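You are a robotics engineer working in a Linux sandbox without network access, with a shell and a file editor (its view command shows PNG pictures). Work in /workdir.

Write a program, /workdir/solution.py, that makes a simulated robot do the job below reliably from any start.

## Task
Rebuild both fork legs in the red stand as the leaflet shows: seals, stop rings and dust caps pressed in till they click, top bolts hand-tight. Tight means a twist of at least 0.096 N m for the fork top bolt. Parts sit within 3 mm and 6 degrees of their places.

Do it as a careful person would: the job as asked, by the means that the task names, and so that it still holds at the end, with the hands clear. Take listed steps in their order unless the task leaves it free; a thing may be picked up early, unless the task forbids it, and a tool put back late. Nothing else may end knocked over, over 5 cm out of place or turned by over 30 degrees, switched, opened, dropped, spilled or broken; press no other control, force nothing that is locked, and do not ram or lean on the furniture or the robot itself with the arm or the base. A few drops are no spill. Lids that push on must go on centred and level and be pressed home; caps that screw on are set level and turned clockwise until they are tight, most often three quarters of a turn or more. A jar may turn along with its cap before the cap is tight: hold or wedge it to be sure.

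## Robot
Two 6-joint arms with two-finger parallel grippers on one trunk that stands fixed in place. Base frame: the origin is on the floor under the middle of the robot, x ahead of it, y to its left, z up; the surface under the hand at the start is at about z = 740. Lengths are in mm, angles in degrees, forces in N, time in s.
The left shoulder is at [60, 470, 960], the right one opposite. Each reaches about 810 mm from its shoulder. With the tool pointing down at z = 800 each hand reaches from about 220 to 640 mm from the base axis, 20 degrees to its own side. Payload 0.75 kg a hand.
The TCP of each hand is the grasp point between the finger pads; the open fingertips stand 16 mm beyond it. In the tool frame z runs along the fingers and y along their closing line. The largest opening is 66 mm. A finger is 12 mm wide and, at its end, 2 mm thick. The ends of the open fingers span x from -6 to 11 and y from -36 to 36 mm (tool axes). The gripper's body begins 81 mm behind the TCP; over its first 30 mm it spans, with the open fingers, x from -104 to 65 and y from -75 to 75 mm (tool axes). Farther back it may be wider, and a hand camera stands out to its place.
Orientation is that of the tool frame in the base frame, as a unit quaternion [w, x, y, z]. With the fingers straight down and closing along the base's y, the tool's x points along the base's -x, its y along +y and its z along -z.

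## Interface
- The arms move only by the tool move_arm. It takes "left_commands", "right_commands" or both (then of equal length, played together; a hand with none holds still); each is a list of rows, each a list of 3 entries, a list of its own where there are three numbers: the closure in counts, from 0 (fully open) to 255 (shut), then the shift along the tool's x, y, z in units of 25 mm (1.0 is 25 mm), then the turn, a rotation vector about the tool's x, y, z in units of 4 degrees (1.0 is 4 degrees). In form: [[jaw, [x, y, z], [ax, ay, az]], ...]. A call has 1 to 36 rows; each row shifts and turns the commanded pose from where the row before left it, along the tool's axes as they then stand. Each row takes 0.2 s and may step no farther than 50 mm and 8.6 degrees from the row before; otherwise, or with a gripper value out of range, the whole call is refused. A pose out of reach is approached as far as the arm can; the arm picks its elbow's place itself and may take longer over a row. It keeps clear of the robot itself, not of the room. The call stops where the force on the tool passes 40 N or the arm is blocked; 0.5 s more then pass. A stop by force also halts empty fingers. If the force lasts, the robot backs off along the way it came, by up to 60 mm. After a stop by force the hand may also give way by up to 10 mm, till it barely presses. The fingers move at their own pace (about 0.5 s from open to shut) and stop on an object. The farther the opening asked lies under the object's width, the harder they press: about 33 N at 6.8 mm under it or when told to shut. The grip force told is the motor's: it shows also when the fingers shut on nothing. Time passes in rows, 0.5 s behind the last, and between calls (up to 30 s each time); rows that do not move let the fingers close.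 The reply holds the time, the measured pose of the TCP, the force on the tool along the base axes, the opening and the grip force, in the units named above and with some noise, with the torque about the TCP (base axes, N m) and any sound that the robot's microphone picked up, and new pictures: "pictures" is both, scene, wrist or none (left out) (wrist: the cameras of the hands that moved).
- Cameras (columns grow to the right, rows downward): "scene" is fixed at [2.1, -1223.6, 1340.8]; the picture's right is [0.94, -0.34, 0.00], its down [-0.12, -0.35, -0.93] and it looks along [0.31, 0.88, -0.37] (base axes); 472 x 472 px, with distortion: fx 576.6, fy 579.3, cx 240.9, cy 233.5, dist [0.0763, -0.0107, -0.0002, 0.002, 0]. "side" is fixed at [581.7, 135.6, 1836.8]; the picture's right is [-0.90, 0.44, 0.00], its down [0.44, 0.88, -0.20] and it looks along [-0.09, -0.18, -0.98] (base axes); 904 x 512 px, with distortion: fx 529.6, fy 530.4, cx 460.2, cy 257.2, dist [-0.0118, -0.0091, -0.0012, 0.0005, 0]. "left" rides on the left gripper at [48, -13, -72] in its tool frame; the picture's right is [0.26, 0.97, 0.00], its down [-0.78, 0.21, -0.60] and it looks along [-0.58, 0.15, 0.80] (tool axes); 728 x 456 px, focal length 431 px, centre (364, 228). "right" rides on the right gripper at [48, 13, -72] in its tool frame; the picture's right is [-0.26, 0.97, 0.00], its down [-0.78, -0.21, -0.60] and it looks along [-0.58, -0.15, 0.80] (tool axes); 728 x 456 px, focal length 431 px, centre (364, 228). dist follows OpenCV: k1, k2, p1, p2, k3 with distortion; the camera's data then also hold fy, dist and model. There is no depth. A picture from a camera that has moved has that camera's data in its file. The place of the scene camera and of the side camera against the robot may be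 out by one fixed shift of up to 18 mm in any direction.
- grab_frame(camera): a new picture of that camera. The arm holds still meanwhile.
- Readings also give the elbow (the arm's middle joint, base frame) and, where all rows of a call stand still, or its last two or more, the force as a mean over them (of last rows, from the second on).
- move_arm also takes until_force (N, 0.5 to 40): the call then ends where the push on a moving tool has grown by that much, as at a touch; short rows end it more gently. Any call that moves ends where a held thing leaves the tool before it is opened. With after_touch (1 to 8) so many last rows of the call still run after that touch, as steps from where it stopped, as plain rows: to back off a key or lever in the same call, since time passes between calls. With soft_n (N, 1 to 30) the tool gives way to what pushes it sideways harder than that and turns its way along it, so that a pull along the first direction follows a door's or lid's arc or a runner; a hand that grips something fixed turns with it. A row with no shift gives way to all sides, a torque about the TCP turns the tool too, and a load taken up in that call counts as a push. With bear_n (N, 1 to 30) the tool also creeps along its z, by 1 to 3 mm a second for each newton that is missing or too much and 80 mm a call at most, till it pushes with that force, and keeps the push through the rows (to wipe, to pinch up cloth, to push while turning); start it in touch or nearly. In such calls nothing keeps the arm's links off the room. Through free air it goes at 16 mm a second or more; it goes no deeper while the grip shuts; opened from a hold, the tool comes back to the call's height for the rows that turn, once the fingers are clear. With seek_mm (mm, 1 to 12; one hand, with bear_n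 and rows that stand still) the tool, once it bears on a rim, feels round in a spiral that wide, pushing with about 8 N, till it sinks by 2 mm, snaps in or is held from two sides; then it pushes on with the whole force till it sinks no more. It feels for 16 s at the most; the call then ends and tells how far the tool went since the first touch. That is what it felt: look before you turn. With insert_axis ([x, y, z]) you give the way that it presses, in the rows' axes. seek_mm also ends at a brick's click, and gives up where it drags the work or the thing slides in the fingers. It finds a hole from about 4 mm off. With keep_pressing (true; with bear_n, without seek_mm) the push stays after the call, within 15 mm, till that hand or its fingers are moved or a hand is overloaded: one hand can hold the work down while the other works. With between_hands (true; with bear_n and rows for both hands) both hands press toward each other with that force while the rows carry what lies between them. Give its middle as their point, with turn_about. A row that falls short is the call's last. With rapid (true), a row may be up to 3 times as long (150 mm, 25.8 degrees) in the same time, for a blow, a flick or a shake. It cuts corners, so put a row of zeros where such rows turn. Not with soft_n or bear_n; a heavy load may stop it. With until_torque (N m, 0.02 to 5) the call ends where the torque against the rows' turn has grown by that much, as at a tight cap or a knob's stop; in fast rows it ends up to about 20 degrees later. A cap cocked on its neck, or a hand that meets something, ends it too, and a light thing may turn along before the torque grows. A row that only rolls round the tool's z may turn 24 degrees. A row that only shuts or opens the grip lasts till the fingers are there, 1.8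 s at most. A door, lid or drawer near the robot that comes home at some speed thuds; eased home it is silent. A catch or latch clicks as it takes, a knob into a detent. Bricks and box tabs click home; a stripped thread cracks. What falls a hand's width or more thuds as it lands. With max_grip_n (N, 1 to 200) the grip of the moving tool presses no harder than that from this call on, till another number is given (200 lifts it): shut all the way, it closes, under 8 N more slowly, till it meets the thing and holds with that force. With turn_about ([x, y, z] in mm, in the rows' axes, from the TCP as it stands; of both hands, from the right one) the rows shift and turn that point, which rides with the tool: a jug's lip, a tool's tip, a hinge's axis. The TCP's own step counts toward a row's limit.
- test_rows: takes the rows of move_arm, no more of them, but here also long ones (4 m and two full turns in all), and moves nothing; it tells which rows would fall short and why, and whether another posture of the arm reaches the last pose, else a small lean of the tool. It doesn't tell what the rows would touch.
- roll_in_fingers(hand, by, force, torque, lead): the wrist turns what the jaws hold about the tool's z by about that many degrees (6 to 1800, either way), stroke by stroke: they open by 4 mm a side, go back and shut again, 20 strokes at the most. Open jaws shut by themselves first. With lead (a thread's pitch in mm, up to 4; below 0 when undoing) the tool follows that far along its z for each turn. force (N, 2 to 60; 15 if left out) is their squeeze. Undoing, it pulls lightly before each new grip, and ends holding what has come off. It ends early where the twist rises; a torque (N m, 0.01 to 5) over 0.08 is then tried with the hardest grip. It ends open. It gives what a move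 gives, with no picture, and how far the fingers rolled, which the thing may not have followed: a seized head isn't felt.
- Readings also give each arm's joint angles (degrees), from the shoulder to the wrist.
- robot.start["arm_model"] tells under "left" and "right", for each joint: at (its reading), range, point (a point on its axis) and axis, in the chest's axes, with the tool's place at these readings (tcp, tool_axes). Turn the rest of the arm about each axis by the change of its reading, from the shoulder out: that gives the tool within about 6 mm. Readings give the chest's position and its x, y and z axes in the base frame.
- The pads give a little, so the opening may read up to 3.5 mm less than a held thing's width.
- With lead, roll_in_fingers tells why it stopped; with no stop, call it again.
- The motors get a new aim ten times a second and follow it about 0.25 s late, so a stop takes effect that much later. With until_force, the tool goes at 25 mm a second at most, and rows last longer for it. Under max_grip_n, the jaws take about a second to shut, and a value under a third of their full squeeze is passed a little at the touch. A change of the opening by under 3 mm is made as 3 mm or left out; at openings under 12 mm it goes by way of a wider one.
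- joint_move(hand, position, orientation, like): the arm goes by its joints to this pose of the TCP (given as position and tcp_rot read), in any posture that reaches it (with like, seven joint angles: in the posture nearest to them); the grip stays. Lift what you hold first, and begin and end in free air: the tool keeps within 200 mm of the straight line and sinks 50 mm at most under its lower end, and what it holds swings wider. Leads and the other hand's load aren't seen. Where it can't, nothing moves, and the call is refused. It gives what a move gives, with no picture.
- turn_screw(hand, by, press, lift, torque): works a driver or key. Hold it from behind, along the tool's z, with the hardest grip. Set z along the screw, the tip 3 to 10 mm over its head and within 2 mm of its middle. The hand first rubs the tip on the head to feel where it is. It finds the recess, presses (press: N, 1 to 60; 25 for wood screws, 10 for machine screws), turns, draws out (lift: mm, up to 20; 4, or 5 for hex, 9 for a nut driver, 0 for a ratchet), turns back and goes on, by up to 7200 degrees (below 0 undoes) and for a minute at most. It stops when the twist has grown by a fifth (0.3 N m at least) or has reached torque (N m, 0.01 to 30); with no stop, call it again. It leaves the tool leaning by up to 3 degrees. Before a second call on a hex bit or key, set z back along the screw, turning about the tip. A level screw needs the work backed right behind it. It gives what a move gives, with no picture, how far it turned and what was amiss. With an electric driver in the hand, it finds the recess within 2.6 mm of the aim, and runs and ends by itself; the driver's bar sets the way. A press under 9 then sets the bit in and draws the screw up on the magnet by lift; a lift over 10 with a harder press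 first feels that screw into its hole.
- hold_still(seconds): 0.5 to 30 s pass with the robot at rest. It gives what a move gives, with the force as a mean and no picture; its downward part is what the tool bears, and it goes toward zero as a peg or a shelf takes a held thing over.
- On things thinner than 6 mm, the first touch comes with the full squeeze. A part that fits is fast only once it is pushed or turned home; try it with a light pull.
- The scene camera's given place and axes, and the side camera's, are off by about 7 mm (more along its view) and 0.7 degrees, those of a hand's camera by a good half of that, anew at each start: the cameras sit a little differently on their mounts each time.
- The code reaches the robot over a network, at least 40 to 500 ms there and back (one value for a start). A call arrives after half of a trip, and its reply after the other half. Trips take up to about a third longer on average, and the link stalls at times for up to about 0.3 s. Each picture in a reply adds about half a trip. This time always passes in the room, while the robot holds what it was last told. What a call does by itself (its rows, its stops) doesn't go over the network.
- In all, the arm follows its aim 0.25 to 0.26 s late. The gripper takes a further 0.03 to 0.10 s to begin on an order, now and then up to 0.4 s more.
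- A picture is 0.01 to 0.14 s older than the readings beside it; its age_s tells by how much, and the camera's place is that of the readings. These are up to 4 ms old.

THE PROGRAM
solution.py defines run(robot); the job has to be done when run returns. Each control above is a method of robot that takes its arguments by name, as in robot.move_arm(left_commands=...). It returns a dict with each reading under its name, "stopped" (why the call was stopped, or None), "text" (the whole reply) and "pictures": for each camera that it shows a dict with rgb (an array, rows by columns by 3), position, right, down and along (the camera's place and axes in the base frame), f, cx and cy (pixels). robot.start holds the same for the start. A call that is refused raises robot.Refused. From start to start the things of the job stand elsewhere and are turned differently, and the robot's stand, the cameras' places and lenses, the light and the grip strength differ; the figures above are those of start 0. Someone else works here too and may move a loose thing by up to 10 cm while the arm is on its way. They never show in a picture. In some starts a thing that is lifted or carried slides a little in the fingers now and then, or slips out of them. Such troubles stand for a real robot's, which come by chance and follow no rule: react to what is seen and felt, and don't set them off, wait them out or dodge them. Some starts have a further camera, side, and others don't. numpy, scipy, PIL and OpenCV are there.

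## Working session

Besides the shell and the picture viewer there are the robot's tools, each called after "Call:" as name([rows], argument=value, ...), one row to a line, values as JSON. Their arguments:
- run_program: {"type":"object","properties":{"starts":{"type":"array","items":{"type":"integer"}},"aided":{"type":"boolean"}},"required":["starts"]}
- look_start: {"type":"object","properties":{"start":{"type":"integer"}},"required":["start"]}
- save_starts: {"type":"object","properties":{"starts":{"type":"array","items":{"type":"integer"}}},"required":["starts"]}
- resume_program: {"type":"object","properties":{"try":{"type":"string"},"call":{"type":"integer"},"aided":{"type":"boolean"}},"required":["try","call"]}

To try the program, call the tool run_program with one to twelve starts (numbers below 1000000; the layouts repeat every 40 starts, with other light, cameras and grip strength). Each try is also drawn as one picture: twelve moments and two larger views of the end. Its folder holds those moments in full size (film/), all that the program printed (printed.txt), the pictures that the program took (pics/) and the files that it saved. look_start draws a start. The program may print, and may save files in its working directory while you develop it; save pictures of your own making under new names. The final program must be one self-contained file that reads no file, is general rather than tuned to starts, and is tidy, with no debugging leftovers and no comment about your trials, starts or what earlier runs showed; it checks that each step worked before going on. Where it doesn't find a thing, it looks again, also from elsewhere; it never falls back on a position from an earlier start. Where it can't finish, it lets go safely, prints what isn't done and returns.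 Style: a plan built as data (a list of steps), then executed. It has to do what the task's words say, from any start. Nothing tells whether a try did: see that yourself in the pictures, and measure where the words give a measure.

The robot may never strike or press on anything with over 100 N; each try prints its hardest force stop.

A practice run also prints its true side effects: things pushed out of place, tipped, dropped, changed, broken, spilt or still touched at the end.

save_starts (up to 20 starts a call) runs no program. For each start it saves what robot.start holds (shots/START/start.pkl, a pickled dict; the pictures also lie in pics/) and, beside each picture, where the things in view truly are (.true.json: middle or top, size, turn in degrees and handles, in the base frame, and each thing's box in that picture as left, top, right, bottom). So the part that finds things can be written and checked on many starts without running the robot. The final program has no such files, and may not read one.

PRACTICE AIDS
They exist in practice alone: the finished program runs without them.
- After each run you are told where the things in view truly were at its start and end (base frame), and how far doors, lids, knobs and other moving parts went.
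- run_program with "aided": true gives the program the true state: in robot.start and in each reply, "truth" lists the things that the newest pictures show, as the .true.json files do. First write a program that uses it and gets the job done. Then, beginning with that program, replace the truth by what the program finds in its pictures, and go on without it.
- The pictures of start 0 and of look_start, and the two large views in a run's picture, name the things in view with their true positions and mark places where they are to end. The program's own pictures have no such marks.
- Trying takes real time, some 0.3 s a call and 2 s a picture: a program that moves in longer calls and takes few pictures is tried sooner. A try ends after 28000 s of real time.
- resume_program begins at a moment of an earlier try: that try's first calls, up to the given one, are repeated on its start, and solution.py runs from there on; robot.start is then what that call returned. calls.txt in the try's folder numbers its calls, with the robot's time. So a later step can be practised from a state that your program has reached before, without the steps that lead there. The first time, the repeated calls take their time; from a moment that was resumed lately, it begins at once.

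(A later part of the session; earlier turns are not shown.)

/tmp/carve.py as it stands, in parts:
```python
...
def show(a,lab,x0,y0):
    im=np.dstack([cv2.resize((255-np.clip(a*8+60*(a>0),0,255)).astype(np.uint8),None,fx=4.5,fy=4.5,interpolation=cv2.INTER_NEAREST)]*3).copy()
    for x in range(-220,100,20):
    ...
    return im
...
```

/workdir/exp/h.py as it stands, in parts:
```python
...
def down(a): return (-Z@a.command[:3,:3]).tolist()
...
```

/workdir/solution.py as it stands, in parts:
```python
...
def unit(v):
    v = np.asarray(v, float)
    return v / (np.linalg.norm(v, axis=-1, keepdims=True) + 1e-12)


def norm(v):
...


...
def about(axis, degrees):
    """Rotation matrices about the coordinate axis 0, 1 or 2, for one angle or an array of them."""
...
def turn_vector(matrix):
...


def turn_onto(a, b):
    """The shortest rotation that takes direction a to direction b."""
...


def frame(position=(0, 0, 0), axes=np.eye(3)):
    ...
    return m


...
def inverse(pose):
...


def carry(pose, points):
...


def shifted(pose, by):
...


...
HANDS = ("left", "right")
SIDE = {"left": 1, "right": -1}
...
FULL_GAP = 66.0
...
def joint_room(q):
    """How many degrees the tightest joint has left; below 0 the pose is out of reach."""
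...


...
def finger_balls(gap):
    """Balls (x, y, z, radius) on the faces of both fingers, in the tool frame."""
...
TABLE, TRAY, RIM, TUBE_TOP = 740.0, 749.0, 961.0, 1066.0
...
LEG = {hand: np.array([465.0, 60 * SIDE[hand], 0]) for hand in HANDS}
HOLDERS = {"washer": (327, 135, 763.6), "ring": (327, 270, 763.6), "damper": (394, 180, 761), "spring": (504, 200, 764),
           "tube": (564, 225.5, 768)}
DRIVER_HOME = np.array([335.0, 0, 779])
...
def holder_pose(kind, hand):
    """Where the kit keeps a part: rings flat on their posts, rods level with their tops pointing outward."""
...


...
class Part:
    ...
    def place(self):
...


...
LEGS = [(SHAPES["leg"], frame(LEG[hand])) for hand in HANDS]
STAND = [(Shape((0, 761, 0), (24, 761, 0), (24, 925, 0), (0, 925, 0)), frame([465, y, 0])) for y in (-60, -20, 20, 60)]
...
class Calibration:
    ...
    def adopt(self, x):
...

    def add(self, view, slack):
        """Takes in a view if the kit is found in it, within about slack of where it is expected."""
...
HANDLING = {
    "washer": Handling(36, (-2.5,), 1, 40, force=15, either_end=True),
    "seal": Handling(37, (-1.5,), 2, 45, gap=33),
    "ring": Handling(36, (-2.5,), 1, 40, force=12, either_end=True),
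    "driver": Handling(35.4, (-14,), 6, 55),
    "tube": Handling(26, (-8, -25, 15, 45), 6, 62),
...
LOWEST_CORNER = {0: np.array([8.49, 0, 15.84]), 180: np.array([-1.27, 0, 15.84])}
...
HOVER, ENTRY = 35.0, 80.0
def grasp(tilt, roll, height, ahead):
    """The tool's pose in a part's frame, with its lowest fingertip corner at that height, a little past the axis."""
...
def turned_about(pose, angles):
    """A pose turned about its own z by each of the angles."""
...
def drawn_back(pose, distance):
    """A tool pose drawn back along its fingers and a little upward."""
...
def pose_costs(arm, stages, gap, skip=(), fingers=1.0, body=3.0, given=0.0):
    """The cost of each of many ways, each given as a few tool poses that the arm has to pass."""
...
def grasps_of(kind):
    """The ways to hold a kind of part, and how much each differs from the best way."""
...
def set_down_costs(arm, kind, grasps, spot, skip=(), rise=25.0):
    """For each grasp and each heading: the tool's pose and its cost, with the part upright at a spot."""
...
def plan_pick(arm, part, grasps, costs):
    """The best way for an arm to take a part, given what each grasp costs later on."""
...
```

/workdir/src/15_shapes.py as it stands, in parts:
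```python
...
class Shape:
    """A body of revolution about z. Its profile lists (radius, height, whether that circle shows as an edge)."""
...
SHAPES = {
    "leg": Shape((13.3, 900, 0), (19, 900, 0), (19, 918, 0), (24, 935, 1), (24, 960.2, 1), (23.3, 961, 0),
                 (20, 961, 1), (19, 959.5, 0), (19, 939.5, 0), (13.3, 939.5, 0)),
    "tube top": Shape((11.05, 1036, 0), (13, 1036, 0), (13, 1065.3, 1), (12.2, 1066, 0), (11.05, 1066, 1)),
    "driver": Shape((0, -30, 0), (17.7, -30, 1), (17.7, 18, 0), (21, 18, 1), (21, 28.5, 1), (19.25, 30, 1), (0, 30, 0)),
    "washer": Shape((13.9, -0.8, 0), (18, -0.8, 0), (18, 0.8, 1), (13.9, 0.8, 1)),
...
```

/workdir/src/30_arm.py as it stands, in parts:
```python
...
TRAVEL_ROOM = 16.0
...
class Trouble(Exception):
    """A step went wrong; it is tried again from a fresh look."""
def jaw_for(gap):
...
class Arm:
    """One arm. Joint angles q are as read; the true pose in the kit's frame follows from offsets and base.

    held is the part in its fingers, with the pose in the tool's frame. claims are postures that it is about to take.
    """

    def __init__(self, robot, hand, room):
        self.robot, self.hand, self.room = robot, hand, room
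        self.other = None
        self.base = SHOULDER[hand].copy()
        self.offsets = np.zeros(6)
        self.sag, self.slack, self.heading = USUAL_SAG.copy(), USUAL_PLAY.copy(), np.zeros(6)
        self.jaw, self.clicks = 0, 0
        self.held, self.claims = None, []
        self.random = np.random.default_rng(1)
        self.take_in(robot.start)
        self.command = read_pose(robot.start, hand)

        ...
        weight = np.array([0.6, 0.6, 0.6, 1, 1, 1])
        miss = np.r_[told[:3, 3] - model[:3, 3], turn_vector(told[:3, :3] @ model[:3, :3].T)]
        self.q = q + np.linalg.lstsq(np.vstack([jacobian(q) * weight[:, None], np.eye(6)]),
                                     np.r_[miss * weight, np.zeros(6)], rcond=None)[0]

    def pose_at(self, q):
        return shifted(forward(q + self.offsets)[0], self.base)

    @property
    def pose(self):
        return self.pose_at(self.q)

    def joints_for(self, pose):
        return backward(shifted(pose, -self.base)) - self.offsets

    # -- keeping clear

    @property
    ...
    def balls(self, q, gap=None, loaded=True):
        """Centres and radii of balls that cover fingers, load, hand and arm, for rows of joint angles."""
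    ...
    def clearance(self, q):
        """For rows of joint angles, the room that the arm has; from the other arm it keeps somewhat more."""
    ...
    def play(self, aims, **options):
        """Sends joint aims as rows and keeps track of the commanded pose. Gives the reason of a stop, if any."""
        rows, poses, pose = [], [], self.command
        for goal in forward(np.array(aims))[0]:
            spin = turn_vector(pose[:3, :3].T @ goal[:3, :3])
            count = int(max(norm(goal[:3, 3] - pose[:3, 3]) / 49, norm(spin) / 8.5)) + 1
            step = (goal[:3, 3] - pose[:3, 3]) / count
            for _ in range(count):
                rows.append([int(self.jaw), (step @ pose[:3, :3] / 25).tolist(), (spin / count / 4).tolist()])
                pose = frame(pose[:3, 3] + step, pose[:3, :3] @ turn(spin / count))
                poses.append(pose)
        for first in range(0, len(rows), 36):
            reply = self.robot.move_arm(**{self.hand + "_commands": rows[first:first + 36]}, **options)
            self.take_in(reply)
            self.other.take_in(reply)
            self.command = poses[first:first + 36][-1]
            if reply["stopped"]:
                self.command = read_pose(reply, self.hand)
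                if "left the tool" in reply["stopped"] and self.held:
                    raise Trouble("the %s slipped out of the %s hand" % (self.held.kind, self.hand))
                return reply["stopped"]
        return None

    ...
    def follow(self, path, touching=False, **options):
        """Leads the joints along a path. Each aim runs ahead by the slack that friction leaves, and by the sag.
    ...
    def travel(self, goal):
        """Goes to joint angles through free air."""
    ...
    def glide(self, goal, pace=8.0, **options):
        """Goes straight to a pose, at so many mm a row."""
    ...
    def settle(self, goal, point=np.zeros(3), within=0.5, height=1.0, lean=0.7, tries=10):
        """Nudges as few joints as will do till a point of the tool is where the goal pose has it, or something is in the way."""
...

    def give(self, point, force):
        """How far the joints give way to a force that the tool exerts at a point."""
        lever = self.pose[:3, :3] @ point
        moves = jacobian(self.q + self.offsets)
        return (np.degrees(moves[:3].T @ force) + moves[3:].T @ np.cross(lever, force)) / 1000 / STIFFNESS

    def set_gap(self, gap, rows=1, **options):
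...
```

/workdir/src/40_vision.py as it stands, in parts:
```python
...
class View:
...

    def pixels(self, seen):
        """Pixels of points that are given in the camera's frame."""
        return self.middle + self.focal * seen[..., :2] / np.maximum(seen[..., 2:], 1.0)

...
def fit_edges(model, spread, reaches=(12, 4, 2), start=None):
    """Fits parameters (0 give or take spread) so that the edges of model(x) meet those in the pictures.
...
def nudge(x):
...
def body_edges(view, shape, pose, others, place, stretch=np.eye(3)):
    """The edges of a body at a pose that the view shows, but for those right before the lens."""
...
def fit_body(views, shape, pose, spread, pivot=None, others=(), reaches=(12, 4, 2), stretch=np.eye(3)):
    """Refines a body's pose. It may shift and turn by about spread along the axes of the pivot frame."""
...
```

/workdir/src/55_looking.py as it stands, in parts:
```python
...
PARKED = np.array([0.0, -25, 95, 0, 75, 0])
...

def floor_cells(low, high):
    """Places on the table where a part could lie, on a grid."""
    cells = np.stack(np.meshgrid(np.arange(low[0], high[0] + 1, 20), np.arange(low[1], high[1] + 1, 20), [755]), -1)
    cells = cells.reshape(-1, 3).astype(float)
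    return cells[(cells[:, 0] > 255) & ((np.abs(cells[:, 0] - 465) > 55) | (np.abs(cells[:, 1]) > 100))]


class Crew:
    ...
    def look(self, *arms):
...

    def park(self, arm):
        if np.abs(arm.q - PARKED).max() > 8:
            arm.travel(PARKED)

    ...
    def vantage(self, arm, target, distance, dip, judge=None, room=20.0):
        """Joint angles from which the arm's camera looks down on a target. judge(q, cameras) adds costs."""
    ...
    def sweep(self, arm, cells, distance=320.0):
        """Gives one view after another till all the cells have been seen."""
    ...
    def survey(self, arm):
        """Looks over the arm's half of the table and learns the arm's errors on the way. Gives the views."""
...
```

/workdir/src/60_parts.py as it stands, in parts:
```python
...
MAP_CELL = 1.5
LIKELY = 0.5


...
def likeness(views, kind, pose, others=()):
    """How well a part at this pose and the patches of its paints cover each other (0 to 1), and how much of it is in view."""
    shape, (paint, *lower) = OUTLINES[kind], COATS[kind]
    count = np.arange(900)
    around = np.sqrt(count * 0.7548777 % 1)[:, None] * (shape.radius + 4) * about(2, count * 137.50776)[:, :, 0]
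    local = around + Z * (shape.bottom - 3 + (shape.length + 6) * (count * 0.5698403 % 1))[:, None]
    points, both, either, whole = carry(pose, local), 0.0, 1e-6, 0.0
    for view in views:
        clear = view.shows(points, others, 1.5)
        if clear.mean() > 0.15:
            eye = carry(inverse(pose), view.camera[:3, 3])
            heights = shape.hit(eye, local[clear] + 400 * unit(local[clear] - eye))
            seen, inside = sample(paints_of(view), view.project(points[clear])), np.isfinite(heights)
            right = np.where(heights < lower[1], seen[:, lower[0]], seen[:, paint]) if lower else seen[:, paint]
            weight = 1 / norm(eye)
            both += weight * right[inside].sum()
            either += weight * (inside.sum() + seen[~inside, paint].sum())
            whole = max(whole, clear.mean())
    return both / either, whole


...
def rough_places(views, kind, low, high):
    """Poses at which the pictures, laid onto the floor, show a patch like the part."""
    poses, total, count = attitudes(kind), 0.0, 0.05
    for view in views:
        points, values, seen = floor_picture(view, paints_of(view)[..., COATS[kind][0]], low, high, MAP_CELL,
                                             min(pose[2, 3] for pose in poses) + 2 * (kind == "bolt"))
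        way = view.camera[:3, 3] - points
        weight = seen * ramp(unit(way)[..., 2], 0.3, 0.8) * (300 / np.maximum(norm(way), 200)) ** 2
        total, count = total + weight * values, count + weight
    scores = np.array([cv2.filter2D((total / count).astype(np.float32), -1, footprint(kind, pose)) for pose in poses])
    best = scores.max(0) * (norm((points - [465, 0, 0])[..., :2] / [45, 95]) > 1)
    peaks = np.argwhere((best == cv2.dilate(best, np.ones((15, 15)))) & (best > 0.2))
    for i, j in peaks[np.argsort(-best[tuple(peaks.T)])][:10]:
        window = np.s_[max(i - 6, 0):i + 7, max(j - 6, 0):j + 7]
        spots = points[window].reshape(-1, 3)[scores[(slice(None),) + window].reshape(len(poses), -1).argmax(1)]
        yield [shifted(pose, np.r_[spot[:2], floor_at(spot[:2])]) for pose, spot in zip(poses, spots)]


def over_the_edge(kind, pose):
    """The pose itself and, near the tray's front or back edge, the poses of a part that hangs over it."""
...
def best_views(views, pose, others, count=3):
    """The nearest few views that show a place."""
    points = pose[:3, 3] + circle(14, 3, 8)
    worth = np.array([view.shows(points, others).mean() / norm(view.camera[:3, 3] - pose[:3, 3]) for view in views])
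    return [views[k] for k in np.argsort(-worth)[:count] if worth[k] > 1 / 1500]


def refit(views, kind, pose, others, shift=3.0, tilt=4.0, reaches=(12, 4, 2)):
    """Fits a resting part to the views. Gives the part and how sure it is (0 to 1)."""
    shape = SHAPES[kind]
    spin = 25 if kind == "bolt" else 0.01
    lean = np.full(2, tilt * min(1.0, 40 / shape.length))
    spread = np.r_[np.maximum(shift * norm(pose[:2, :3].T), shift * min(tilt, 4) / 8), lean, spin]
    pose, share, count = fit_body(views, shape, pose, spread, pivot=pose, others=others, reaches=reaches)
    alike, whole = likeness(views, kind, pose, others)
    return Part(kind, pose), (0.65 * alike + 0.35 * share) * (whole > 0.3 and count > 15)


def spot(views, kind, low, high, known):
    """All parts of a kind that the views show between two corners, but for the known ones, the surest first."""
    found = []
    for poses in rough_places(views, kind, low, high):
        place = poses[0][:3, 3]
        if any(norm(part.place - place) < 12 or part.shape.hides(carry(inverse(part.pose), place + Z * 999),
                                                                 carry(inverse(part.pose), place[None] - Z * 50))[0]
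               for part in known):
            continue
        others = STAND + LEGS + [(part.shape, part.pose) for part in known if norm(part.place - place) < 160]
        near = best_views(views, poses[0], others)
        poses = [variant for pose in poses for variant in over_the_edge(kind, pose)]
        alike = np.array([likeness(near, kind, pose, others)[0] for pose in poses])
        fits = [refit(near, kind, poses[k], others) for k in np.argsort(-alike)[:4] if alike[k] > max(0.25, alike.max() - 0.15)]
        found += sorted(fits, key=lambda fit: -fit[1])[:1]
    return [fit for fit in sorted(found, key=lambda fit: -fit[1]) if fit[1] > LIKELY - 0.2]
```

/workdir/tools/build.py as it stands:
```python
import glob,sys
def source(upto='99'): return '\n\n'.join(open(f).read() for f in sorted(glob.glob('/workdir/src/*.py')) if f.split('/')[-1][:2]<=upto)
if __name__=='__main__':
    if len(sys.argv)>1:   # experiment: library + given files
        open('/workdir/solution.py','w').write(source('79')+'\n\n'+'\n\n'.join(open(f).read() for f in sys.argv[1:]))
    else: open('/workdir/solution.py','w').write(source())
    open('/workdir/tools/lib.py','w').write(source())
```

```bash
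cd /workdir && python3 - <<'EOF'
s=open('src/30_arm.py').read()
s=s.replace("self.held, self.claims = None, []","self.held, self.lost, self.claims = None, None, []")
s=s.replace('''                    raise Trouble("the %s slipped out of the %s hand" % (self.held.kind, self.hand))
''','''                    self.lose()
''')
s=s.replace('''    @property
    def aim(self):''','''    def lose(self):
        self.lost, self.held = Part(self.held.kind, self.pose @ self.held.pose), None
        raise Trouble("the %s is no longer in the %s hand" % (self.lost.kind, self.hand))

    @property
    def aim(self):''')
s=s.replace('''    held is the part in its fingers, with the pose in the tool's frame. claims are postures that it is about to take.
''','''    held is the part in its fingers, with the pose in the tool's frame, and lost is a part as it was when it left them
    unasked. claims are postures that the arm is about to take.
''')
s=s.replace('''    def give(self, point, force):''','''    def clear_off(self, distance=45.0):
        """Leaves what the empty fingers are at, by the freest of a few straight ways."""
        pose = self.pose
        back = -unit(pose[:3, 2] * [1, 1, 0])
        ways = unit([back + 0.15 * Z, 0.4 * Z - pose[:3, 2], Z])
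        paths = [self.joints_for(shifted(np.tile(pose, (6, 1, 1)), np.outer(np.arange(1, 7) * distance / 6, way))) for way in ways]
        room = [np.minimum(self.clearance(path), 12).sum() + 10 * min(joint_room(path).min(), 0) for path in paths]
        self.glide(shifted(pose, distance * ways[np.argmax(room)]), 10, touching=True)

    def give(self, point, force):''')
open('src/30_arm.py','w').write(s)

s=open('src/60_parts.py').read()
a=s.index("def refit("); 
s=s[:a]+'''def refit(views, kind, pose, others, shift=3.0, tilt=4.0, reaches=(12, 4, 2)):
    """Fits a resting part to the views. Gives the part and how sure it is (0 to 1)."""
    shape = SHAPES[kind]
    spin = 25 if kind == "bolt" else 0.01
    lean = np.full(2, tilt * min(1.0, 40 / shape.length))
    spread = np.r_[np.maximum(shift * norm(pose[:2, :3].T), 0.6 + tilt / 4), lean, spin]
    pose, share, count = fit_body(views, shape, pose, spread, pivot=pose, others=others, reaches=reaches)
    return Part(kind, pose), (0.65 * likeness(views, kind, pose, others) + 0.35 * share) * (count > 15)


def taken(place, known):
    """Whether a known part lies at a place, as seen from above."""
    for part in known:
        along = np.clip((place - part.place) @ part.pose[:3, 2], part.shape.bottom, part.shape.top)
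        if norm((carry(part.pose, Z * along) - place)[:2]) < part.shape.radius + 2:
            return True
    return False


def bodies_near(place, parts):
    return STAND + LEGS + [(part.shape, part.pose) for part in parts if norm(part.place - place) < 100 + part.shape.top]


def spot(views, kind, low, high, known):
    """The parts of a kind that the views may show between two corners, but for the known ones, each with its sureness."""
    found = []
    for poses in rough_places(views, kind, low, high):
        if taken(poses[0][:3, 3], known):
            continue
        others = bodies_near(poses[0][:3, 3], known)
        near = best_views(views, poses[0], others)
        poses = [variant for pose in poses for variant in over_the_edge(kind, pose)]
        alike = np.array([likeness(near, kind, pose, others) + 0.03 * (pose[2, 2] > 0.5) for pose in poses])
        fits = [refit(near, kind, poses[k], others) for k in np.argsort(-alike)[:4] if alike[k] > max(0.3, alike.max() - 0.15)]
        found += sorted(fits, key=lambda fit: -fit[1] - 0.06 * (fit[0].pose[2, 2] > 0.5))[:1]
    return found
'''
s=s.replace('''(0 to 1), and how much of it is in view."""''','''(0 to 1)."""''')
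s=s.replace("points, both, either, whole = carry(pose, local), 0.0, 1e-6, 0.0","points, both, either = carry(pose, local), 0.0, 1e-6")
s=s.replace("            whole = max(whole, clear.mean())\n    return both / either, whole","    return both / either")
s=s.replace("if clear.mean() > 0.15:","if clear.mean() > 0.08:")
s=s.replace('''    best = scores.max(0) * (norm((points - [465, 0, 0])[..., :2] / [45, 95]) > 1)
''','''    best = scores.max(0) * open_floor(points)
''')
s=s.replace("if worth[k] > 1 / 1500]","if worth[k] > 1 / 900]")
s=s.replace("LIKELY = 0.5\n","")
open('src/60_parts.py','w').write(s)

s=open('src/55_looking.py').read()
s=s.replace('''def floor_cells(low, high):''','''def open_floor(points):
    """Whether a part could lie at each point: on the table, neither in the stand nor under the leaflet."""
    x, y = points[..., 0], points[..., 1]
    return (x > 244) & ((np.abs(x - 455) > 60) | (np.abs(y) > 80)) & ((x < 632) | (y > -50) | (y < -700))


def floor_cells(low, high):''')
s=s.replace('''    return cells[(cells[:, 0] > 255) & ((np.abs(cells[:, 0] - 465) > 55) | (np.abs(cells[:, 1]) > 100))]
''','''    return cells[open_floor(cells) & ((np.abs(cells[:, 0] - 465) > 55) | (np.abs(cells[:, 1]) > 100))]
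''')
s=s.replace('''    def park(self, arm):
''','''    def unanchor(self, arm):
        """Forgets the corrections that held only for the place where the arm has worked last."""
        self.calibrations[arm.hand].adopt(self.calibrations[arm.hand].x)

    def park(self, arm):
        self.unanchor(arm)
''')
open('src/55_looking.py','w').write(s)

s=open('src/40_vision.py').read()
s=s.replace('''    def pixels(self, seen):''','''    def move(self, by):
        """Corrects the camera's place, and that of its arm with it."""
        self.camera, self.arm.base = shifted(self.camera, by), self.arm.base + by

    def pixels(self, seen):''')
s+='''

def anchor(view, shape, pose, others=()):
    """Corrects a view's place by a body whose pose is known. Tells whether that body was seen."""
    found, share, count = fit_body([view], shape, pose, [1.3, 1.3, 0.9, 0.01, 0.01, 0.01], others=others)
    if share > 0.4 and count > 20:
        view.move(pose[:3, 3] - found[:3, 3])
    return share > 0.4 and count > 20


def fit_together(views, known, shape, pose, spread, pivot, stretch=np.eye(3)):
    """Refines the places of all views and the pose of a body at once, against a known body (shape, pose)."""
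    local, firsts = inverse(pivot) @ pose, [view.camera for view in views]

    def model(x):
        body = pivot @ nudge(x) @ local
        for k, view in enumerate(views):
            def ahead(y, k=k):
                return inverse(shifted(firsts[k], y[6 + 3 * k:9 + 3 * k]))

            view.camera = inverse(ahead(x))
            yield body_edges(view, shape, body, [known], lambda y, ahead=ahead: ahead(y) @ pivot @ nudge(y) @ local, stretch)
            yield body_edges(view, *known, [(shape, body)], lambda y, ahead=ahead: ahead(y) @ known[1])

    x, _, _ = fit_edges(model, np.r_[spread, np.full(3 * len(views), 0.7)], (3, 2))
    for k, view in enumerate(views):
        view.camera = firsts[k]
        view.move(x[6 + 3 * k:9 + 3 * k])
    return pivot @ nudge(x) @ local
'''
open('src/40_vision.py','w').write(s)

s=open('src/15_shapes.py').read()
s=s.replace('''    "driver": Shape(''','''    "capped leg": Shape((0, 918, 0), (19, 918, 0), (24, 935, 1), (24, 960.2, 1), (22.5, 962.5, 0), (22.5, 968.3, 1),
                        (16, 973.5, 1), (13, 973.5, 0), (13, 1030, 0), (0, 1030, 0)),
    "driver": Shape(''')
open('src/15_shapes.py','w').write(s)
EOF
cat > src/70_fetching.py <<'EOF'
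# ---------------------------------------------------------------------------------------------------- fetching parts

STOCK = dict({kind: 2 for kind in HANDLING}, driver=1)
SURE, SEEN = 0.6, 0.45
SURE_OF = {"ring": 0.45, "damper": 0.52, "spring": 0.55, "spacer": 0.68}
TABLE_LOW, TABLE_HIGH = np.array([230.0, -620]), np.array([760.0, 620])
PINCH = frame([2.0, 0, 8])
IN_HAND_SPREAD = np.array([2.0, 0.5, 2.0, 1.0, 6.0, 1.0])


def squeeze_of(arm):
    """How the fingers make a held rubber ring oval, as a stretch of its own frame."""
    if not HANDLING[arm.held.kind].gap:
        return np.eye(3)
    across = unit(arm.held.pose[1, :3] * [1, 1, 0])
    along, share = np.cross(Z, across), max(0.0, 1 - arm.gap / (2 * arm.held.shape.radius))
    return np.eye(3) - 0.5 * share * np.outer(across, across) + 0.1 * share * np.outer(along, along)


class Porter(Crew):
    """Knows where the loose parts lie, and takes them up and puts them down."""

    def __init__(self, robot):
        super().__init__(robot)
        self.fitted, self.origin = set(), {}

    def missing(self, kind):
        held = [arm.held for arm in self.arms.values() if arm.held]
        return (STOCK[kind] - sum(part.kind == kind for part in self.room.parts + held)
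                - sum((hand, kind) in self.fitted for hand in HANDS))

    def census(self, views, kinds, low=TABLE_LOW, high=TABLE_HIGH):
        """Notes the missing parts of these kinds that the views show."""
        fits = [fit for kind in kinds if self.missing(kind) > 0 for fit in spot(views, kind, low, high, self.room.parts)]
        for part, sureness in sorted(fits, key=lambda fit: -fit[1]):
            if sureness > SURE_OF.get(part.kind, SURE) and self.missing(part.kind) > 0 and not taken(part.place, self.room.parts):
                self.room.parts.append(part)

    def take_stock(self):
        """Finds the kit and all its parts."""
        views = [view for arm in self.arms.values() for view in self.survey(arm)]
        usual = [("driver", frame(DRIVER_HOME))] + [(kind, holder_pose(kind, hand)) for kind in HOLDERS for hand in HANDS]
        for kind, pose in usual:
            others = bodies_near(pose[:3, 3], self.room.parts)
            part, sureness = refit(best_views(views, pose, others), kind, pose, others, 1.0, 0.5)
            if sureness > SEEN:
                self.room.parts.append(Part(kind, pose) if norm(part.place - pose[:3, 3]) < 2.5 else part)
        self.census(views, STOCK)
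        for kind in STOCK:
            self.search(kind)

    def search(self, kind, around=None):
        """Looks for the missing parts of a kind, first round a place and then all over the table."""
        cells = floor_cells(TABLE_LOW + 30, TABLE_HIGH - 30)
        apart = norm((cells - (DRIVER_HOME if around is None else around))[:, :2])
        for radius, distance in ((125, 270), (300, 320), (900, 360))[2 * (around is None):]:
            for arm in sorted(self.arms.values(), key=lambda arm: norm(cells[apart.argmin()] - arm.base)):
                own = cells[(apart < radius) & (cells[:, 1] * SIDE[arm.hand] > -70)]
                if self.missing(kind) <= 0 or len(own) < 10:
                    continue
                self.park(arm.other)
                self.unanchor(arm)
                views, margin = [], 25 + SHAPES[kind].top
                for view in self.sweep(arm, own, distance):
                    views.append(view)
                    self.census(views, [kind], own[:, :2].min(0) - margin, own[:, :2].max(0) + margin)
                    if self.missing(kind) <= 0:
                        break

    def sight(self, arm, part):
        """Looks at a part from near by and corrects its pose. A part that is not there any more counts as lost."""
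        view, = self.look(arm)
        others = bodies_near(part.place, [other for other in self.room.parts if other is not part])
        level = abs(part.pose[2, 2]) > 0.996 or (abs(part.pose[2, 2]) < 0.02 and part.kind in HOLDERS)
        found, sureness = refit([view], part.kind, part.pose, others, 2.0, 0.7 if level else 4.0, (26, 9, 4, 2))
        if sureness < SEEN:
            self.room.parts.remove(part)
            arm.lost = part
            raise Trouble("the %s is not where it was" % part.kind)
        part.pose = found.pose

    def take(self, arm, part, grasps, costs):
        """Picks a part up in the best way. Tells whether there is a way at all."""
        handling, planned = HANDLING[part.kind], None
        self.park(arm.other)
        self.unanchor(arm)
        for _ in range(3):
            if planned is None or norm(carry(planned, PINCH[:3, 3] - Z * 30) - carry(part.pose @ pick.grasp, PINCH[:3, 3] - Z * 30)) > 4:
                pick = plan_pick(arm, part, grasps, costs)
                if np.isinf(pick.cost):
                    return False
                planned, arm.jaw = part.pose @ pick.grasp, jaw_for(pick.gap)
                arm.travel(arm.joints_for(drawn_back(planned, ENTRY)))
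                self.sight(arm, part)
        arm.glide(drawn_back(part.pose @ pick.grasp, HOVER), 12)
        self.sight(arm, part)
        goal = part.pose @ pick.grasp
        arm.glide(shifted(drawn_back(goal, 1), Z), 7)
        arm.settle(goal, PINCH[:3, 3], 0.8, 0.6, 1.2)
        self.grip(arm, part)
        arm.glide(shifted(arm.pose, Z * 45), 8)
        self.find_in_hand(arm, self.look(arm))
        return True

    def grip(self, arm, part):
        handling, pose = HANDLING[part.kind], inverse(arm.pose) @ part.pose
        if handling.either_end and pose[2, 2] > 0:
            pose = pose @ frame(np.zeros(3), about(0, 180))
        arm.set_gap(handling.gap, 3, max_grip_n=handling.force)
        self.room.parts.remove(part)
        self.origin[arm.hand] = arm.pose @ pose
        pinched = carry(pose, Z * (PINCH[:3, 3] - pose[:3, 3]) @ pose[:3, 2] * Z)
        straight = frame(pinched * [1, 0, 1], turn_onto(pose[:3, 2], pose[:3, 2] * [1, 0, 1]))
        arm.held = Part(part.kind, straight @ shifted(pose, -pinched))
        if not 0.6 * handling.width < arm.gap < handling.width + 3:
            arm.set_gap(handling.width + 10, 2)
            arm.lose()

    def find_in_hand(self, arm, views, others=()):
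        """Measures how the held part sits in the fingers, also when it has swung or slid in them."""
        kind, tool = arm.held.kind, views[0].tool
        pivot, best = tool @ PINCH, (-1.0, None)
        guesses = [shifted(pivot @ frame(np.zeros(3), about(1, swing)) @ inverse(PINCH) @ arm.held.pose, -Z * slide)
                   for slide in (0, 5, 10) for swing in (0, 7, -7, 15, -15, 28, -28)]
        alike = np.array([likeness(views, kind, guess, others) for guess in guesses])
        for k in dict.fromkeys([0] + list(np.argsort(-alike)[:2])):
            pose, share, count = fit_body(views, arm.held.shape, guesses[k], IN_HAND_SPREAD, pivot, others, (25, 8, 4, 2),
                                          squeeze_of(arm))
            sureness = (0.6 * share + 0.4 * likeness(views, kind, pose, others)) * (count > 15) - 0.03 * (k > 0)
            best = max(best, (sureness, pose), key=lambda fit: fit[0])
            if sureness > 0.62:
                break
        if best[0] > 0.35:
            arm.held.pose = inverse(tool) @ best[1]
        elif HANDLING[kind].gap or arm.gap < 0.6 * HANDLING[kind].width:
            arm.lose()
        return best[0] > 0.35

    def let_go(self, arm):
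        """Opens the fingers and takes the hand away. Gives the part as it was at that moment."""
        part, arm.held = Part(arm.held.kind, arm.pose @ arm.held.pose), None
        arm.set_gap(min(FULL_GAP, HANDLING[part.kind].width + 11), 2)
        self.room.parts.append(part)
        arm.clear_off()
        return part

    def set_down(self, arm, pose):
        """Puts the held part down at a pose and looks whether it stays there."""
        goal = pose @ inverse(arm.held.pose)
        arm.travel(arm.joints_for(shifted(goal, Z * 45)))
        self.find_in_hand(arm, self.look(arm))
        goal = pose @ inverse(arm.held.pose)
        arm.glide(shifted(goal, Z * 4))
        arm.settle(shifted(goal, Z * 3), arm.held.place, 1.0, 1.0, 1.5)
        arm.glide(shifted(goal, -Z * 0.7), 2, touching=True)
        part = self.let_go(arm)
        part.pose = pose
        self.sight(arm, part)

    def put_back(self, arm):
        self.park(arm.other)
        self.unanchor(arm)
        self.set_down(arm, self.origin[arm.hand])

    def fetch(self, arm, kind, spot):
        """Takes up a part so that the arm can then hold it upright at a spot."""
        grasps, costs = grasps_of(kind)
        costs = costs + set_down_costs(arm, kind, grasps, spot)[1].min(1)
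        if not any(part.kind == kind for part in self.room.parts):
            self.search(kind)
        parts = sorted((part for part in self.room.parts if part.kind == kind),
                       key=lambda part: -part.place[1] * SIDE[arm.hand] - 1000 * (part.place[2] > 900))
        if not parts:
            raise Trouble("no %s is to be seen" % kind)
        if not self.take(arm, parts[0], grasps, costs):
            raise Trouble("the %s hand finds no way to take the %s" % (arm.hand, kind))
EOF
cat > src/75_fitting.py <<'EOF'
# ---------------------------------------------------------------------------------------------------- fitting parts

@dataclass(frozen=True)
class Seat:
    """Where a part goes: through which mouth, and how high its middle is then.

    It is centred to within so many mm and led in by stages, each a depth of its tip under the mouth. The fingers stay
    over the mouth by a margin.
    """
    mouth: str
    height: float
    within: float
    stages: tuple
    margin: float = 1.0


SEATS = {
    "washer": Seat("leg", 940.3, 0.8, (0,), 0.8),
    "seal": Seat("leg", 948, 0.7, (4,), 0.8),
    "ring": Seat("leg", 954, 0.8, (0,), 0.8),
    "driver": Seat("leg", 983, 0.7, (5,)),
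    "tube": Seat("leg", 936, 0.8, (18, 50, 150), 7),
    "cap": Seat("tube top", 965, 0.55, (-0.6,)),
    "damper": Seat("tube top", 856, 1.2, (30, 90), 1.5),
    "spring": Seat("tube top", 966, 0.8, (9, 60), 3),
    "spacer": Seat("tube top", 1039, 0.6, (6, 12), 1.5),
    "bolt": Seat("tube top", 1072, 0.6, (5.5,)),
}
# Under which part's top the driver's face is led before it presses, as a depth under the leg's mouth.
DRIVING_DEPTH = {"seal": 9.0, "ring": 7.5}
CAP_TOP = 973.5


def mouth_of(hand, kind):
    return SHAPES[SEATS[kind].mouth], frame(LEG[hand])


class Fitter(Porter):
    """Puts the parts into the legs. Each leg is built by the arm on its side while the other one looks on."""

    def __init__(self, robot):
        super().__init__(robot)
        self.pressed = set()

    def tip(self, arm):
        return carry(arm.held.pose, Z * arm.held.shape.bottom)

    def over(self, arm, height, aside=np.zeros(3)):
        """The tool's pose with the held part upright and its tip so high over the mouth, or as low as the fingers allow."""
        seat, part = SEATS[arm.held.kind], arm.pose @ arm.held.pose
        mouth = SHAPES[seat.mouth]
        upright = frame(LEG[arm.hand] + aside + Z * (mouth.top + height - arm.held.shape.bottom),
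                        turn_onto(part[:3, 2], Z) @ part[:3, :3])
        tool = upright @ inverse(arm.held.pose)
        fingers = carry(tool, finger_balls(arm.gap)[:, :3])
        above = fingers[norm((fingers - LEG[arm.hand])[:, :2]) < mouth.radius + 3, 2]
        return shifted(tool, Z * max(0.0, mouth.top + seat.margin - above.min(initial=np.inf)))

    def watch(self, arm, target):
        """Brings the other arm's camera to where it sees a target beside this arm. Gives the arms that can look."""
        watcher, (centres, radii) = arm.other, arm.balls(arm.q, loaded=False)

        def blocked(_, cameras):
            line = target + np.linspace(0.3, 1, 8)[:, None, None] * (cameras[:, :3, 3] - target)
            room = self.room.distance(line, [(arm.hand, "leg"), (arm.hand, "tube")]).min(0)
            hand = (cdist(line.reshape(-1, 3), centres[0]) - radii).min(1).reshape(line.shape[:2]).min(0)
            return 0.4 * np.maximum(25 - room, 0) + 0.4 * np.maximum(25 - hand, 0)

        for distance in (145, 185, 240):
            q = self.vantage(watcher, target, distance, 22, blocked, 18)
            if q is not None:
                watcher.jaw = 0
                watcher.travel(q)
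                return [arm, watcher]
        return [arm]

    def gauge(self, arms):
        """Measures the held part against the mouth. Tells whether it was seen well."""
        arm, views = arms[0], self.look(*arms)
        mouth = mouth_of(arm.hand, arm.held.kind)
        seen = [anchor(view, *mouth, [(arm.held.shape, arm.pose @ arm.held.pose)]) for view in views]
        if not (self.find_in_hand(arm, views, [mouth]) and any(seen)):
            return False
        tool = views[0].tool
        pose = fit_together(views, mouth, arm.held.shape, tool @ arm.held.pose, IN_HAND_SPREAD / 2, tool @ PINCH, squeeze_of(arm))
        arm.held.pose = inverse(views[0].tool) @ pose
        return True

    def bring_over(self, arm):
        """Carries the held part over its mouth. Gives the arms that can look at it there."""
        kind, shape = arm.held.kind, arm.held.shape
        seat = SEATS[kind]
        top = SHAPES[seat.mouth].top
        poses = turned_about(frame(LEG[arm.hand] + Z * (top + 5 - shape.bottom)), np.arange(0, 360, 4)) @ inverse(arm.held.pose)
        sinking = min(5 + seat.stages[-1], carry(poses[0], LOWEST_CORNER[180])[2] - top - seat.margin - 5)
        stages = [poses, shifted(poses, Z * 22), shifted(poses, -Z * max(sinking, 0))]
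        cost = pose_costs(arm, stages, HANDLING[kind].width + 11, fingers=-1)
        if kind == "bolt":
            cost = cost + np.minimum(np.roll(cost, 9), 12)
        if np.isinf(cost.min()):
            self.put_back(arm)
            raise Trouble("the %s sits in the hand so that it cannot be put in" % kind)
        joints = [arm.joints_for(poses[cost.argmin()]) for poses in stages]
        self.park(arm.other)
        arm.travel(joints[1])
        arm.claims = joints + [arm.joints_for(drawn_back(stages[2][cost.argmin()], 45))]
        arms = self.watch(arm, LEG[arm.hand] + Z * (top + 5))
        arm.claims = []
        return arms

    def centre(self, arms, height, aside):
        """Measures and corrects till the held part's tip is over the middle of the mouth."""
        arm = arms[0]
        within, lean = SEATS[arm.held.kind].within, np.clip(80 / arm.held.shape.length, 0.7, 2.0)
        for attempt in range(7):
            arm.settle(self.over(arm, height, aside), self.tip(arm), 0.65 * within, 0.6, lean)
            if self.gauge(arms):
                goal, pose = self.over(arm, height, aside), arm.pose
                miss = carry(goal, self.tip(arm)) - carry(pose, self.tip(arm))
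                if (norm(miss[:2]) < within * (1 + attempt / 8) and abs(miss[2]) < 0.9
                        and norm(turn_vector(goal[:3, :3] @ pose[:3, :3].T)) < 2 * lean):
                    return
        raise Trouble("the %s does not come to rest over its mouth" % arm.held.kind)

    def lower(self, arm, depth, aside):
        """Lowers the held part's tip to a depth under the mouth. Tells whether nothing has held it up."""
        goal = self.over(arm, -depth, aside)
        stopped = arm.glide(goal, 2.0 if depth < 20 else 4.0, touching=True)
        return not stopped and (carry(arm.pose, self.tip(arm)) - carry(goal, self.tip(arm)))[2] < 3

    def lead_in(self, arm):
        """Brings the held part to its mouth and leads it in as far as the fingers can follow."""
        seat, arms = SEATS[arm.held.kind], self.bring_over(arm)
        if not self.gauge(arms):
            raise Trouble("the %s is not seen over its mouth" % arm.held.kind)
        arm.glide(self.over(arm, 8), 6)
        self.gauge(arms)
        height = max(2.0, -seat.stages[0]) if seat.stages[0] >= 0 else -seat.stages[0]
        for attempt in range(5):
            aside = (attempt > 1) * 0.9 * about(2, 120 * attempt) @ X
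            self.centre(arms, height, aside)
            if all(self.lower(arm, depth, aside * (k == 0)) for k, depth in enumerate(seat.stages) if depth > 0):
                return arms
            arm.glide(self.over(arm, height + 3), 6, touching=True)
            self.gauge(arms)
        raise Trouble("the %s does not go into its mouth" % arm.held.kind)

    def put_in(self, hand, kind):
        arm = self.arms[hand]
        if (hand, kind) in self.fitted:
            return
        if not arm.held:
            self.fetch(arm, kind, LEG[hand] + Z * (SHAPES[SEATS[kind].mouth].top + 5 - SHAPES[kind].bottom))
        self.lead_in(arm)
        if kind == "bolt":
            self.start_thread(arm)
        part = self.let_go(arm)
        self.room.parts.remove(part)
        if not self.inspect(arm, part):
            raise Trouble("the %s has not gone into its place" % kind)

    def inspect(self, arm, part):
        """Looks whether a part that has left the hand at a mouth is in its place, caught on the mouth, or gone."""
        kind, seat, leg = part.kind, SEATS[part.kind], LEG[arm.hand]
        mouth = mouth_of(arm.hand, "cap" if kind == "tube" else kind)
        if kind in ("tube", "cap"):
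            self.room.columns[arm.hand, "tube"] = (leg, 13, TUBE_TOP)
        views = self.views_of(arm, leg + Z * (CAP_TOP if kind == "cap" else mouth[0].top), 35 if kind in ("cap", "tube", "bolt") else 65)
        placed = self.shows_in_place(views, arm.hand, kind)
        for view in views[kind == "cap":]:
            anchor(view, *mouth)
        caught, sureness = refit(views, kind, part.pose, [mouth], 2.5, 8.0, (20, 8, 4, 2))
        if sureness > SURE and caught.place[2] > seat.height + 4 and caught.place[2] + part.shape.top > mouth[0].top + 1:
            self.room.parts.append(caught)
        elif placed:
            self.fitted.add((arm.hand, kind))
            if kind == "cap":
                self.room.columns[arm.hand, "cap"] = (leg, 20, CAP_TOP)
            if kind == "bolt":
                self.room.columns[arm.hand, "tube"] = (leg, 13, TUBE_TOP + 19)
        else:
            arm.lost = part
        return (arm.hand, kind) in self.fitted

    def views_of(self, arm, target, dip):
        """Fresh views of a target: from the arm's own best vantage, and from the other arm if that looks on."""
        arm.jaw = 0
        for distance in (135, 175, 230):
            q = self.vantage(arm, target, distance, dip, room=18)
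            if q is not None:
                arm.travel(q)
                break
        return self.look(*[arm, arm.other][:1 + (np.abs(arm.other.q - PARKED).max() > 8)])

    def shows_in_place(self, views, hand, kind):
        """Whether the views show a part in its seat. What lies deep in the tube shows later, by the spacer's height."""
        seat, pose = SEATS[kind], frame(LEG[hand] + Z * SEATS[kind].height)
        if kind in ("damper", "spring"):
            return True
        if kind == "tube":
            return all(anchor(view, *mouth_of(hand, "cap")) for view in views[:1])
        mouth = (SHAPES["tube"], frame(LEG[hand] + Z * SEATS["tube"].height)) if kind == "cap" else mouth_of(hand, kind)
        anchor(views[0], *(LEGS[HANDS.index(hand)] if kind == "cap" else mouth), [(SHAPES[kind], pose)])
        part, sureness = refit(views[:1], kind, pose, [mouth, LEGS[HANDS.index(hand)]], 1.0, 2.0)
        return sureness > 0.3 and norm(part.place - pose[:3, 3]) < 3.5

    # -- pressing

    def press(self, arm, point, most):
        """Pushes straight down at a point of the tool, harder and harder, till something clicks."""
        aim, clicks = arm.aim, arm.clicks
        for force in np.arange(7, most, 3):
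            if arm.play([aim + arm.give(point, -Z * force)] * 2):
                return
            if arm.clicks > clicks:
                break
        arm.play([aim] * 2)

    def drive_home(self, hand, kind):
        """Presses the part in the leg's mouth home with the driver."""
        arm = self.arms[hand]
        if (hand, kind) not in self.pressed:
            if not arm.held:
                self.fetch(arm, "driver", LEG[hand] + Z * (RIM + 35))
            clicks = arm.clicks
            self.lead_in(arm)
            arm.glide(self.over(arm, -DRIVING_DEPTH[kind]), 1.5, touching=True)
            if arm.clicks == clicks:
                self.press(arm, self.tip(arm), 41)
            if arm.clicks > clicks:
                self.pressed.add((hand, kind))
            arm.glide(shifted(arm.pose, Z * 35), 5, touching=True)
        if arm.held:
            self.put_back(arm)
        if (hand, kind) not in self.pressed:
            raise Trouble("the %s does not click" % kind)

    def press_cap(self, hand, kind):
        """Presses the dust cap home with the fingertips on both sides of the tube."""
        arm, ways = self.arms[hand], list(itertools.product(range(42, 70, 4), (0, 180)))
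        grasps = np.array([grasp(tilt, roll, 0, 0) for tilt, roll in ways])
        poses = turned_about(frame(LEG[hand] + Z * (CAP_TOP + 8)), np.arange(0, 360, 6))[None] @ grasps[:, None]
        before = shifted(poses, -55 * unit(poses[..., :3, 2] * [1, 1, 0]) + Z * 8)
        cost = pose_costs(arm, [poses, before], 46, given=np.array([[((tilt - 55) / 10) ** 2 + 3 * (roll == 0)] for tilt, roll in ways]))
        if np.isinf(cost.min()):
            raise Trouble("the %s hand cannot reach the dust cap" % hand)
        best = np.unravel_index(cost.argmin(), cost.shape)
        goal, corner, clicks = poses[best], LOWEST_CORNER[ways[best[0]][1]], arm.clicks
        self.park(arm.other)
        arm.jaw = jaw_for(46)
        arm.travel(arm.joints_for(before[best]))
        for _ in range(2):
            anchor(self.look(arm)[0], SHAPES["capped leg"], frame(LEG[hand]))
            arm.glide(goal)
        arm.set_gap(29.5, 2)
        arm.settle(shifted(goal, -Z * 5), corner, 0.6, 1.0, 1.5)
        arm.glide(shifted(goal, -Z * 9), 1.5, touching=True)
        if arm.clicks == clicks:
            self.press(arm, corner, 32)
        arm.glide(goal, 4, touching=True)
        arm.set_gap(46, 2)
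        arm.glide(before[best], 10)
        if arm.clicks == clicks:
            raise Trouble("the dust cap does not click")
        self.pressed.add((hand, kind))
EOF
cat > src/78_screwing.py <<'EOF'
# ---------------------------------------------------------------------------------------------------- screwing

BOLT_SEATED, BOLT_PITCH = 1067.5, 1.0
HAND_TIGHT = 0.15
HEADINGS = np.arange(-180, 180, 3)


def heading_of(pose):
    return np.degrees(np.arctan2(pose[1, 2], pose[0, 2]))


def longest_run(good):
    """First and last index of the longest unbroken run of true values."""
    edges = np.flatnonzero(np.diff(np.r_[0, good, 0])).reshape(-1, 2)
    return (0, -1) if not len(edges) else tuple(edges[np.diff(edges)[:, 0].argmax()] - [0, 1])


class Mechanic(Fitter):
    """Screws the top bolt in by strokes of the whole arm round the bolt, while the other hand holds the tube."""

    def swing(self, arm, poses):
        """Turns the gripped bolt through the poses. Tells whether the twist has stopped it."""
        stopped = arm.follow(arm.joints_for(poses), touching=True, until_torque=HAND_TIGHT)
        if stopped and "torque" not in stopped:
            raise Trouble("the %s arm was stopped: %s" % (arm.hand, stopped))
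        return bool(stopped)

    def start_thread(self, arm):
        """Gives the bolt its first turn before the fingers leave it, so that the thread takes it level."""
        bolt = self.over(arm, -7.5) @ arm.held.pose
        poses = turned_about(bolt, -np.arange(0, 61, 5)) @ inverse(arm.held.pose)
        q = arm.joints_for(poses)
        free = np.isfinite(pose_costs(arm, [shifted(poses, Z * 8)], arm.gap, fingers=-3)) & (arm.apart(q, arm.other.q) > 12)
        count = np.argmin(np.r_[free & (np.abs(np.diff(q, axis=0, prepend=q[:1])).max(1) < 25), False])
        if count > 1:
            self.swing(arm, poses[:count])

    def plan_strokes(self, arm):
        """The helper's pose on the tube, and the grasp and the range of headings for the strokes."""
        helper, leg = arm.other, LEG[arm.hand]
        ways = list(itertools.product(range(54, 91, 6), (0, 180), (992, 1004, 1016)))
        grasps = np.array([grasp(tilt, roll, height, 7) for tilt, roll, height in ways])
        holds = (turned_about(frame(leg), HEADINGS[::2])[None] @ grasps[:, None]).reshape(-1, 4, 4)
        hold_costs = pose_costs(helper, [holds, self.before(holds)], 46, fingers=0)
        ways = list(itertools.product(range(55, 80, 6), (0, 180)))
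        grasps = np.array([grasp(tilt, roll, 3, 1) for tilt, roll in ways])
        poses = turned_about(frame(leg + Z * 1070), HEADINGS)[None] @ grasps[:, None]
        q = arm.joints_for(poses)
        reachable = pose_costs(arm, [poses], 32, [(arm.hand, "tube")]) < 16
        reachable &= np.abs(np.gradient(q, axis=1)).max(-1) < 12
        best = (np.inf,)
        for k in np.argsort(hold_costs)[:min(40, np.isfinite(hold_costs).sum())]:
            good = reachable.copy()
            good[good] = arm.apart(q[good], helper.joints_for(holds[k])) > 12
            for (tilt, roll), way, row in zip(ways, grasps, good):
                first, last = longest_run(row)
                span = min(3 * (last - first), 120)
                cost = hold_costs[k] + (tilt - 55) / 8 + 3 * (roll == 180) + 4 * (span < 108) + max(60 - span, 0)
                if cost < best[0] and span >= 30:
                    middle = (HEADINGS[first] + HEADINGS[last]) / 2
                    span = span if span >= 108 else min(span, 60)
                    best = (cost, holds[k], way, middle + span / 2, middle - span / 2)
        if np.isinf(best[0]):
            raise Trouble("the hands find no way to hold the tube and turn the bolt")
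        return best[1:]

    @staticmethod
    def before(poses):
        return shifted(poses, -50 * unit(poses[..., :3, 2] * [1, 1, 0]))

    def hold_tube(self, helper, hold):
        self.unanchor(helper)
        helper.jaw = jaw_for(46)
        helper.travel(helper.joints_for(self.before(hold)))
        anchor(self.look(helper)[0], SHAPES["capped leg"], frame(LEG[helper.other.hand]))
        helper.glide(hold)
        helper.settle(hold, PINCH[:3, 3], 0.8, 2.0, 2.0, 5)
        helper.set_gap(0, 2, max_grip_n=200)
        if abs(helper.gap - 25.3) > 3:
            raise Trouble("the %s hand has not got hold of the tube" % helper.hand)

    def measure_bolt(self, arm, bolt):
        """The bolt's pose on the tube, from a fresh look."""
        views, mouth = self.look(arm), mouth_of(arm.hand, "bolt")
        anchor(views[0], *mouth, [(SHAPES["bolt"], bolt)])
        fits = [fit_body(views, SHAPES["bolt"], start, [0.5, 0.5, 1.2, 0.3, 0.3, 14], others=[mouth])
                for start in turned_about(bolt, (0, 30))]
        pose, share, _ = max(fits, key=lambda fit: fit[1])
        if share < 0.35:
            raise Trouble("the bolt is not seen on the tube")
        pose = fit_together(views, mouth, SHAPES["bolt"], pose, [0.3, 0.3, 0.7, 0.2, 0.2, 4], frame(pose[:3, 3]))
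        return frame(LEG[arm.hand] + Z * pose[2, 3], about(2, np.degrees(np.arctan2(pose[1, 0], pose[0, 0]))))

    def screw_tight(self, hand, kind):
        arm, helper = self.arms[hand], self.arms[hand].other
        hold, way, high, low = self.plan_strokes(arm)
        flats = 60 * max(1, round((high - low) / 60))
        lead, pinch = min(flats - (high - low), 12), carry(inverse(way), Z * 7)

        def around(headings, height):
            return turned_about(frame(LEG[hand] + Z * height), headings) @ way

        self.park(arm)
        self.hold_tube(helper, hold)
        bolt = frame(LEG[hand] + Z * SEATS[kind].height)
        arm.jaw = jaw_for(33)
        arm.travel(arm.joints_for(around(high, bolt[2, 3] + 24)))
        bolt = self.measure_bolt(arm, bolt)
        arm.glide(around(high, bolt[2, 3] + 1), 5)
        stops, past_seat, turned = 0, 0.0, 0.0
        while stops < 2 and past_seat < 240:
            if turned > 2800:
                raise Trouble("the bolt does not go down")
            bolt = self.measure_bolt(arm, bolt)
            height, seated = bolt[2, 3], bolt[2, 3] < BOLT_SEATED + 0.45
            start = min(high, high + lead - (high + lead + 8 - np.degrees(np.arctan2(bolt[1, 0], bolt[0, 0]))) % 60 + 8)
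            start = max(start, low + 12)
            arm.glide(around(start, height + 0.5))
            arm.settle(around(start, height + 0.3), pinch, 0.9, 1.0, 2.5, 3)
            arm.set_gap(0, 2, max_grip_n=200)
            if not 16.5 < arm.gap < 23.5:
                raise Trouble("the fingers have missed the bolt's head")
            tight = self.swing(arm, around(np.linspace(start, low, int((start - low) / (3 if seated else 7)) + 2)[1:], height - 1))
            end = heading_of(arm.pose)
            stops, past_seat, turned = (stops + tight) * seated, (past_seat + start - end) * seated, turned + max(start - end, 30)
            bolt = frame(LEG[hand] + Z * height, about(2, end))
            arm.set_gap(33, 1)
            arm.follow(arm.joints_for(around(np.linspace(end, high, int(abs(high - end) / 7) + 3)[1:], height + 1)))
        self.pressed.add((hand, kind))
        arm.glide(shifted(arm.pose, Z * 28), 7)
        self.park(arm)
        helper.set_gap(46, 2)
        helper.glide(self.before(helper.pose), 10, touching=True)
EOF
cat > src/80_plan.py <<'EOF'
# ---------------------------------------------------------------------------------------------------- the plan

@dataclass(frozen=True)
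class Step:
    leg: str
    kind: str
    actions: tuple
    words: str


LEAFLET = (
    ("washer", (Mechanic.put_in,), "washer into the mouth"),
    ("seal", (Mechanic.put_in, Mechanic.drive_home), "oil seal pressed till it clicks"),
    ("ring", (Mechanic.put_in, Mechanic.drive_home), "stop ring pressed till it clicks"),
    ("tube", (Mechanic.put_in,), "tube in, gold end down"),
    ("cap", (Mechanic.put_in, Mechanic.press_cap), "dust cap over the tube and pressed home"),
    ("damper", (Mechanic.put_in,), "damper into the tube, head up"),
    ("spring", (Mechanic.put_in,), "spring into the tube"),
    ("spacer", (Mechanic.put_in,), "spacer onto the spring"),
    ("bolt", (Mechanic.put_in, Mechanic.screw_tight), "top bolt hand-tight"),
)
TRIES = 6


def make_plan(mechanic):
    """Both legs in the leaflet's order, first the one that lies farther from the arm that helps with it."""
    legs = sorted(HANDS, key=lambda hand: -norm((LEG[hand] - mechanic.arms[hand].other.base)[:2]))
    return [Step(leg, *entry) for leg in legs for entry in LEAFLET]


def recover(mechanic):
    """Brings both hands into free air after a trouble, and finds what has been lost."""
    for arm in mechanic.arms.values():
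        arm.claims = []
        if arm.held:
            tip = carry(arm.pose, mechanic.tip(arm))
            top = SHAPES[SEATS[arm.held.kind].mouth].top if norm((tip - LEG[arm.hand])[:2]) < 15 else 0
            arm.glide(shifted(arm.pose, Z * max(25, top + 22 - tip[2])), 6, touching=True)
        elif arm.clearance(arm.q)[0] < TRAVEL_ROOM:
            arm.set_gap(min(FULL_GAP, max(arm.gap + 8, 34)), 2)
            arm.clear_off()
    for arm in mechanic.arms.values():
        part, arm.lost = arm.lost, None
        if part:
            mechanic.search(part.kind, part.place)


def attempt(mechanic, step):
    """Carries a step out, and tries again after a trouble. Tells whether it is done."""
    for count in range(TRIES):
        try:
            if count:
                recover(mechanic)
            for action in step.actions:
                action(mechanic, step.leg, step.kind)
            return True
        except Trouble as trouble:
            print("%s leg, %s: %s" % (step.leg, step.words, trouble))
    return False


def run(robot):
    mechanic = Mechanic(robot)
    mechanic.take_stock()
    undone = []
    for step in make_plan(mechanic):
        if any(other.leg == step.leg for other in undone) or not attempt(mechanic, step):
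            undone.append(step)
    for arm in mechanic.arms.values():
        mechanic.park(arm)
    for step in undone:
        print("not done: %s leg, %s" % (step.leg, step.words))
EOF
python3 tools/build.py && wc solution.py && python3 -m pyflakes solution.py 2>&1 | head
```

```text
  2095  12966 104727 solution.py
python3.13: No module named pyflakes
```

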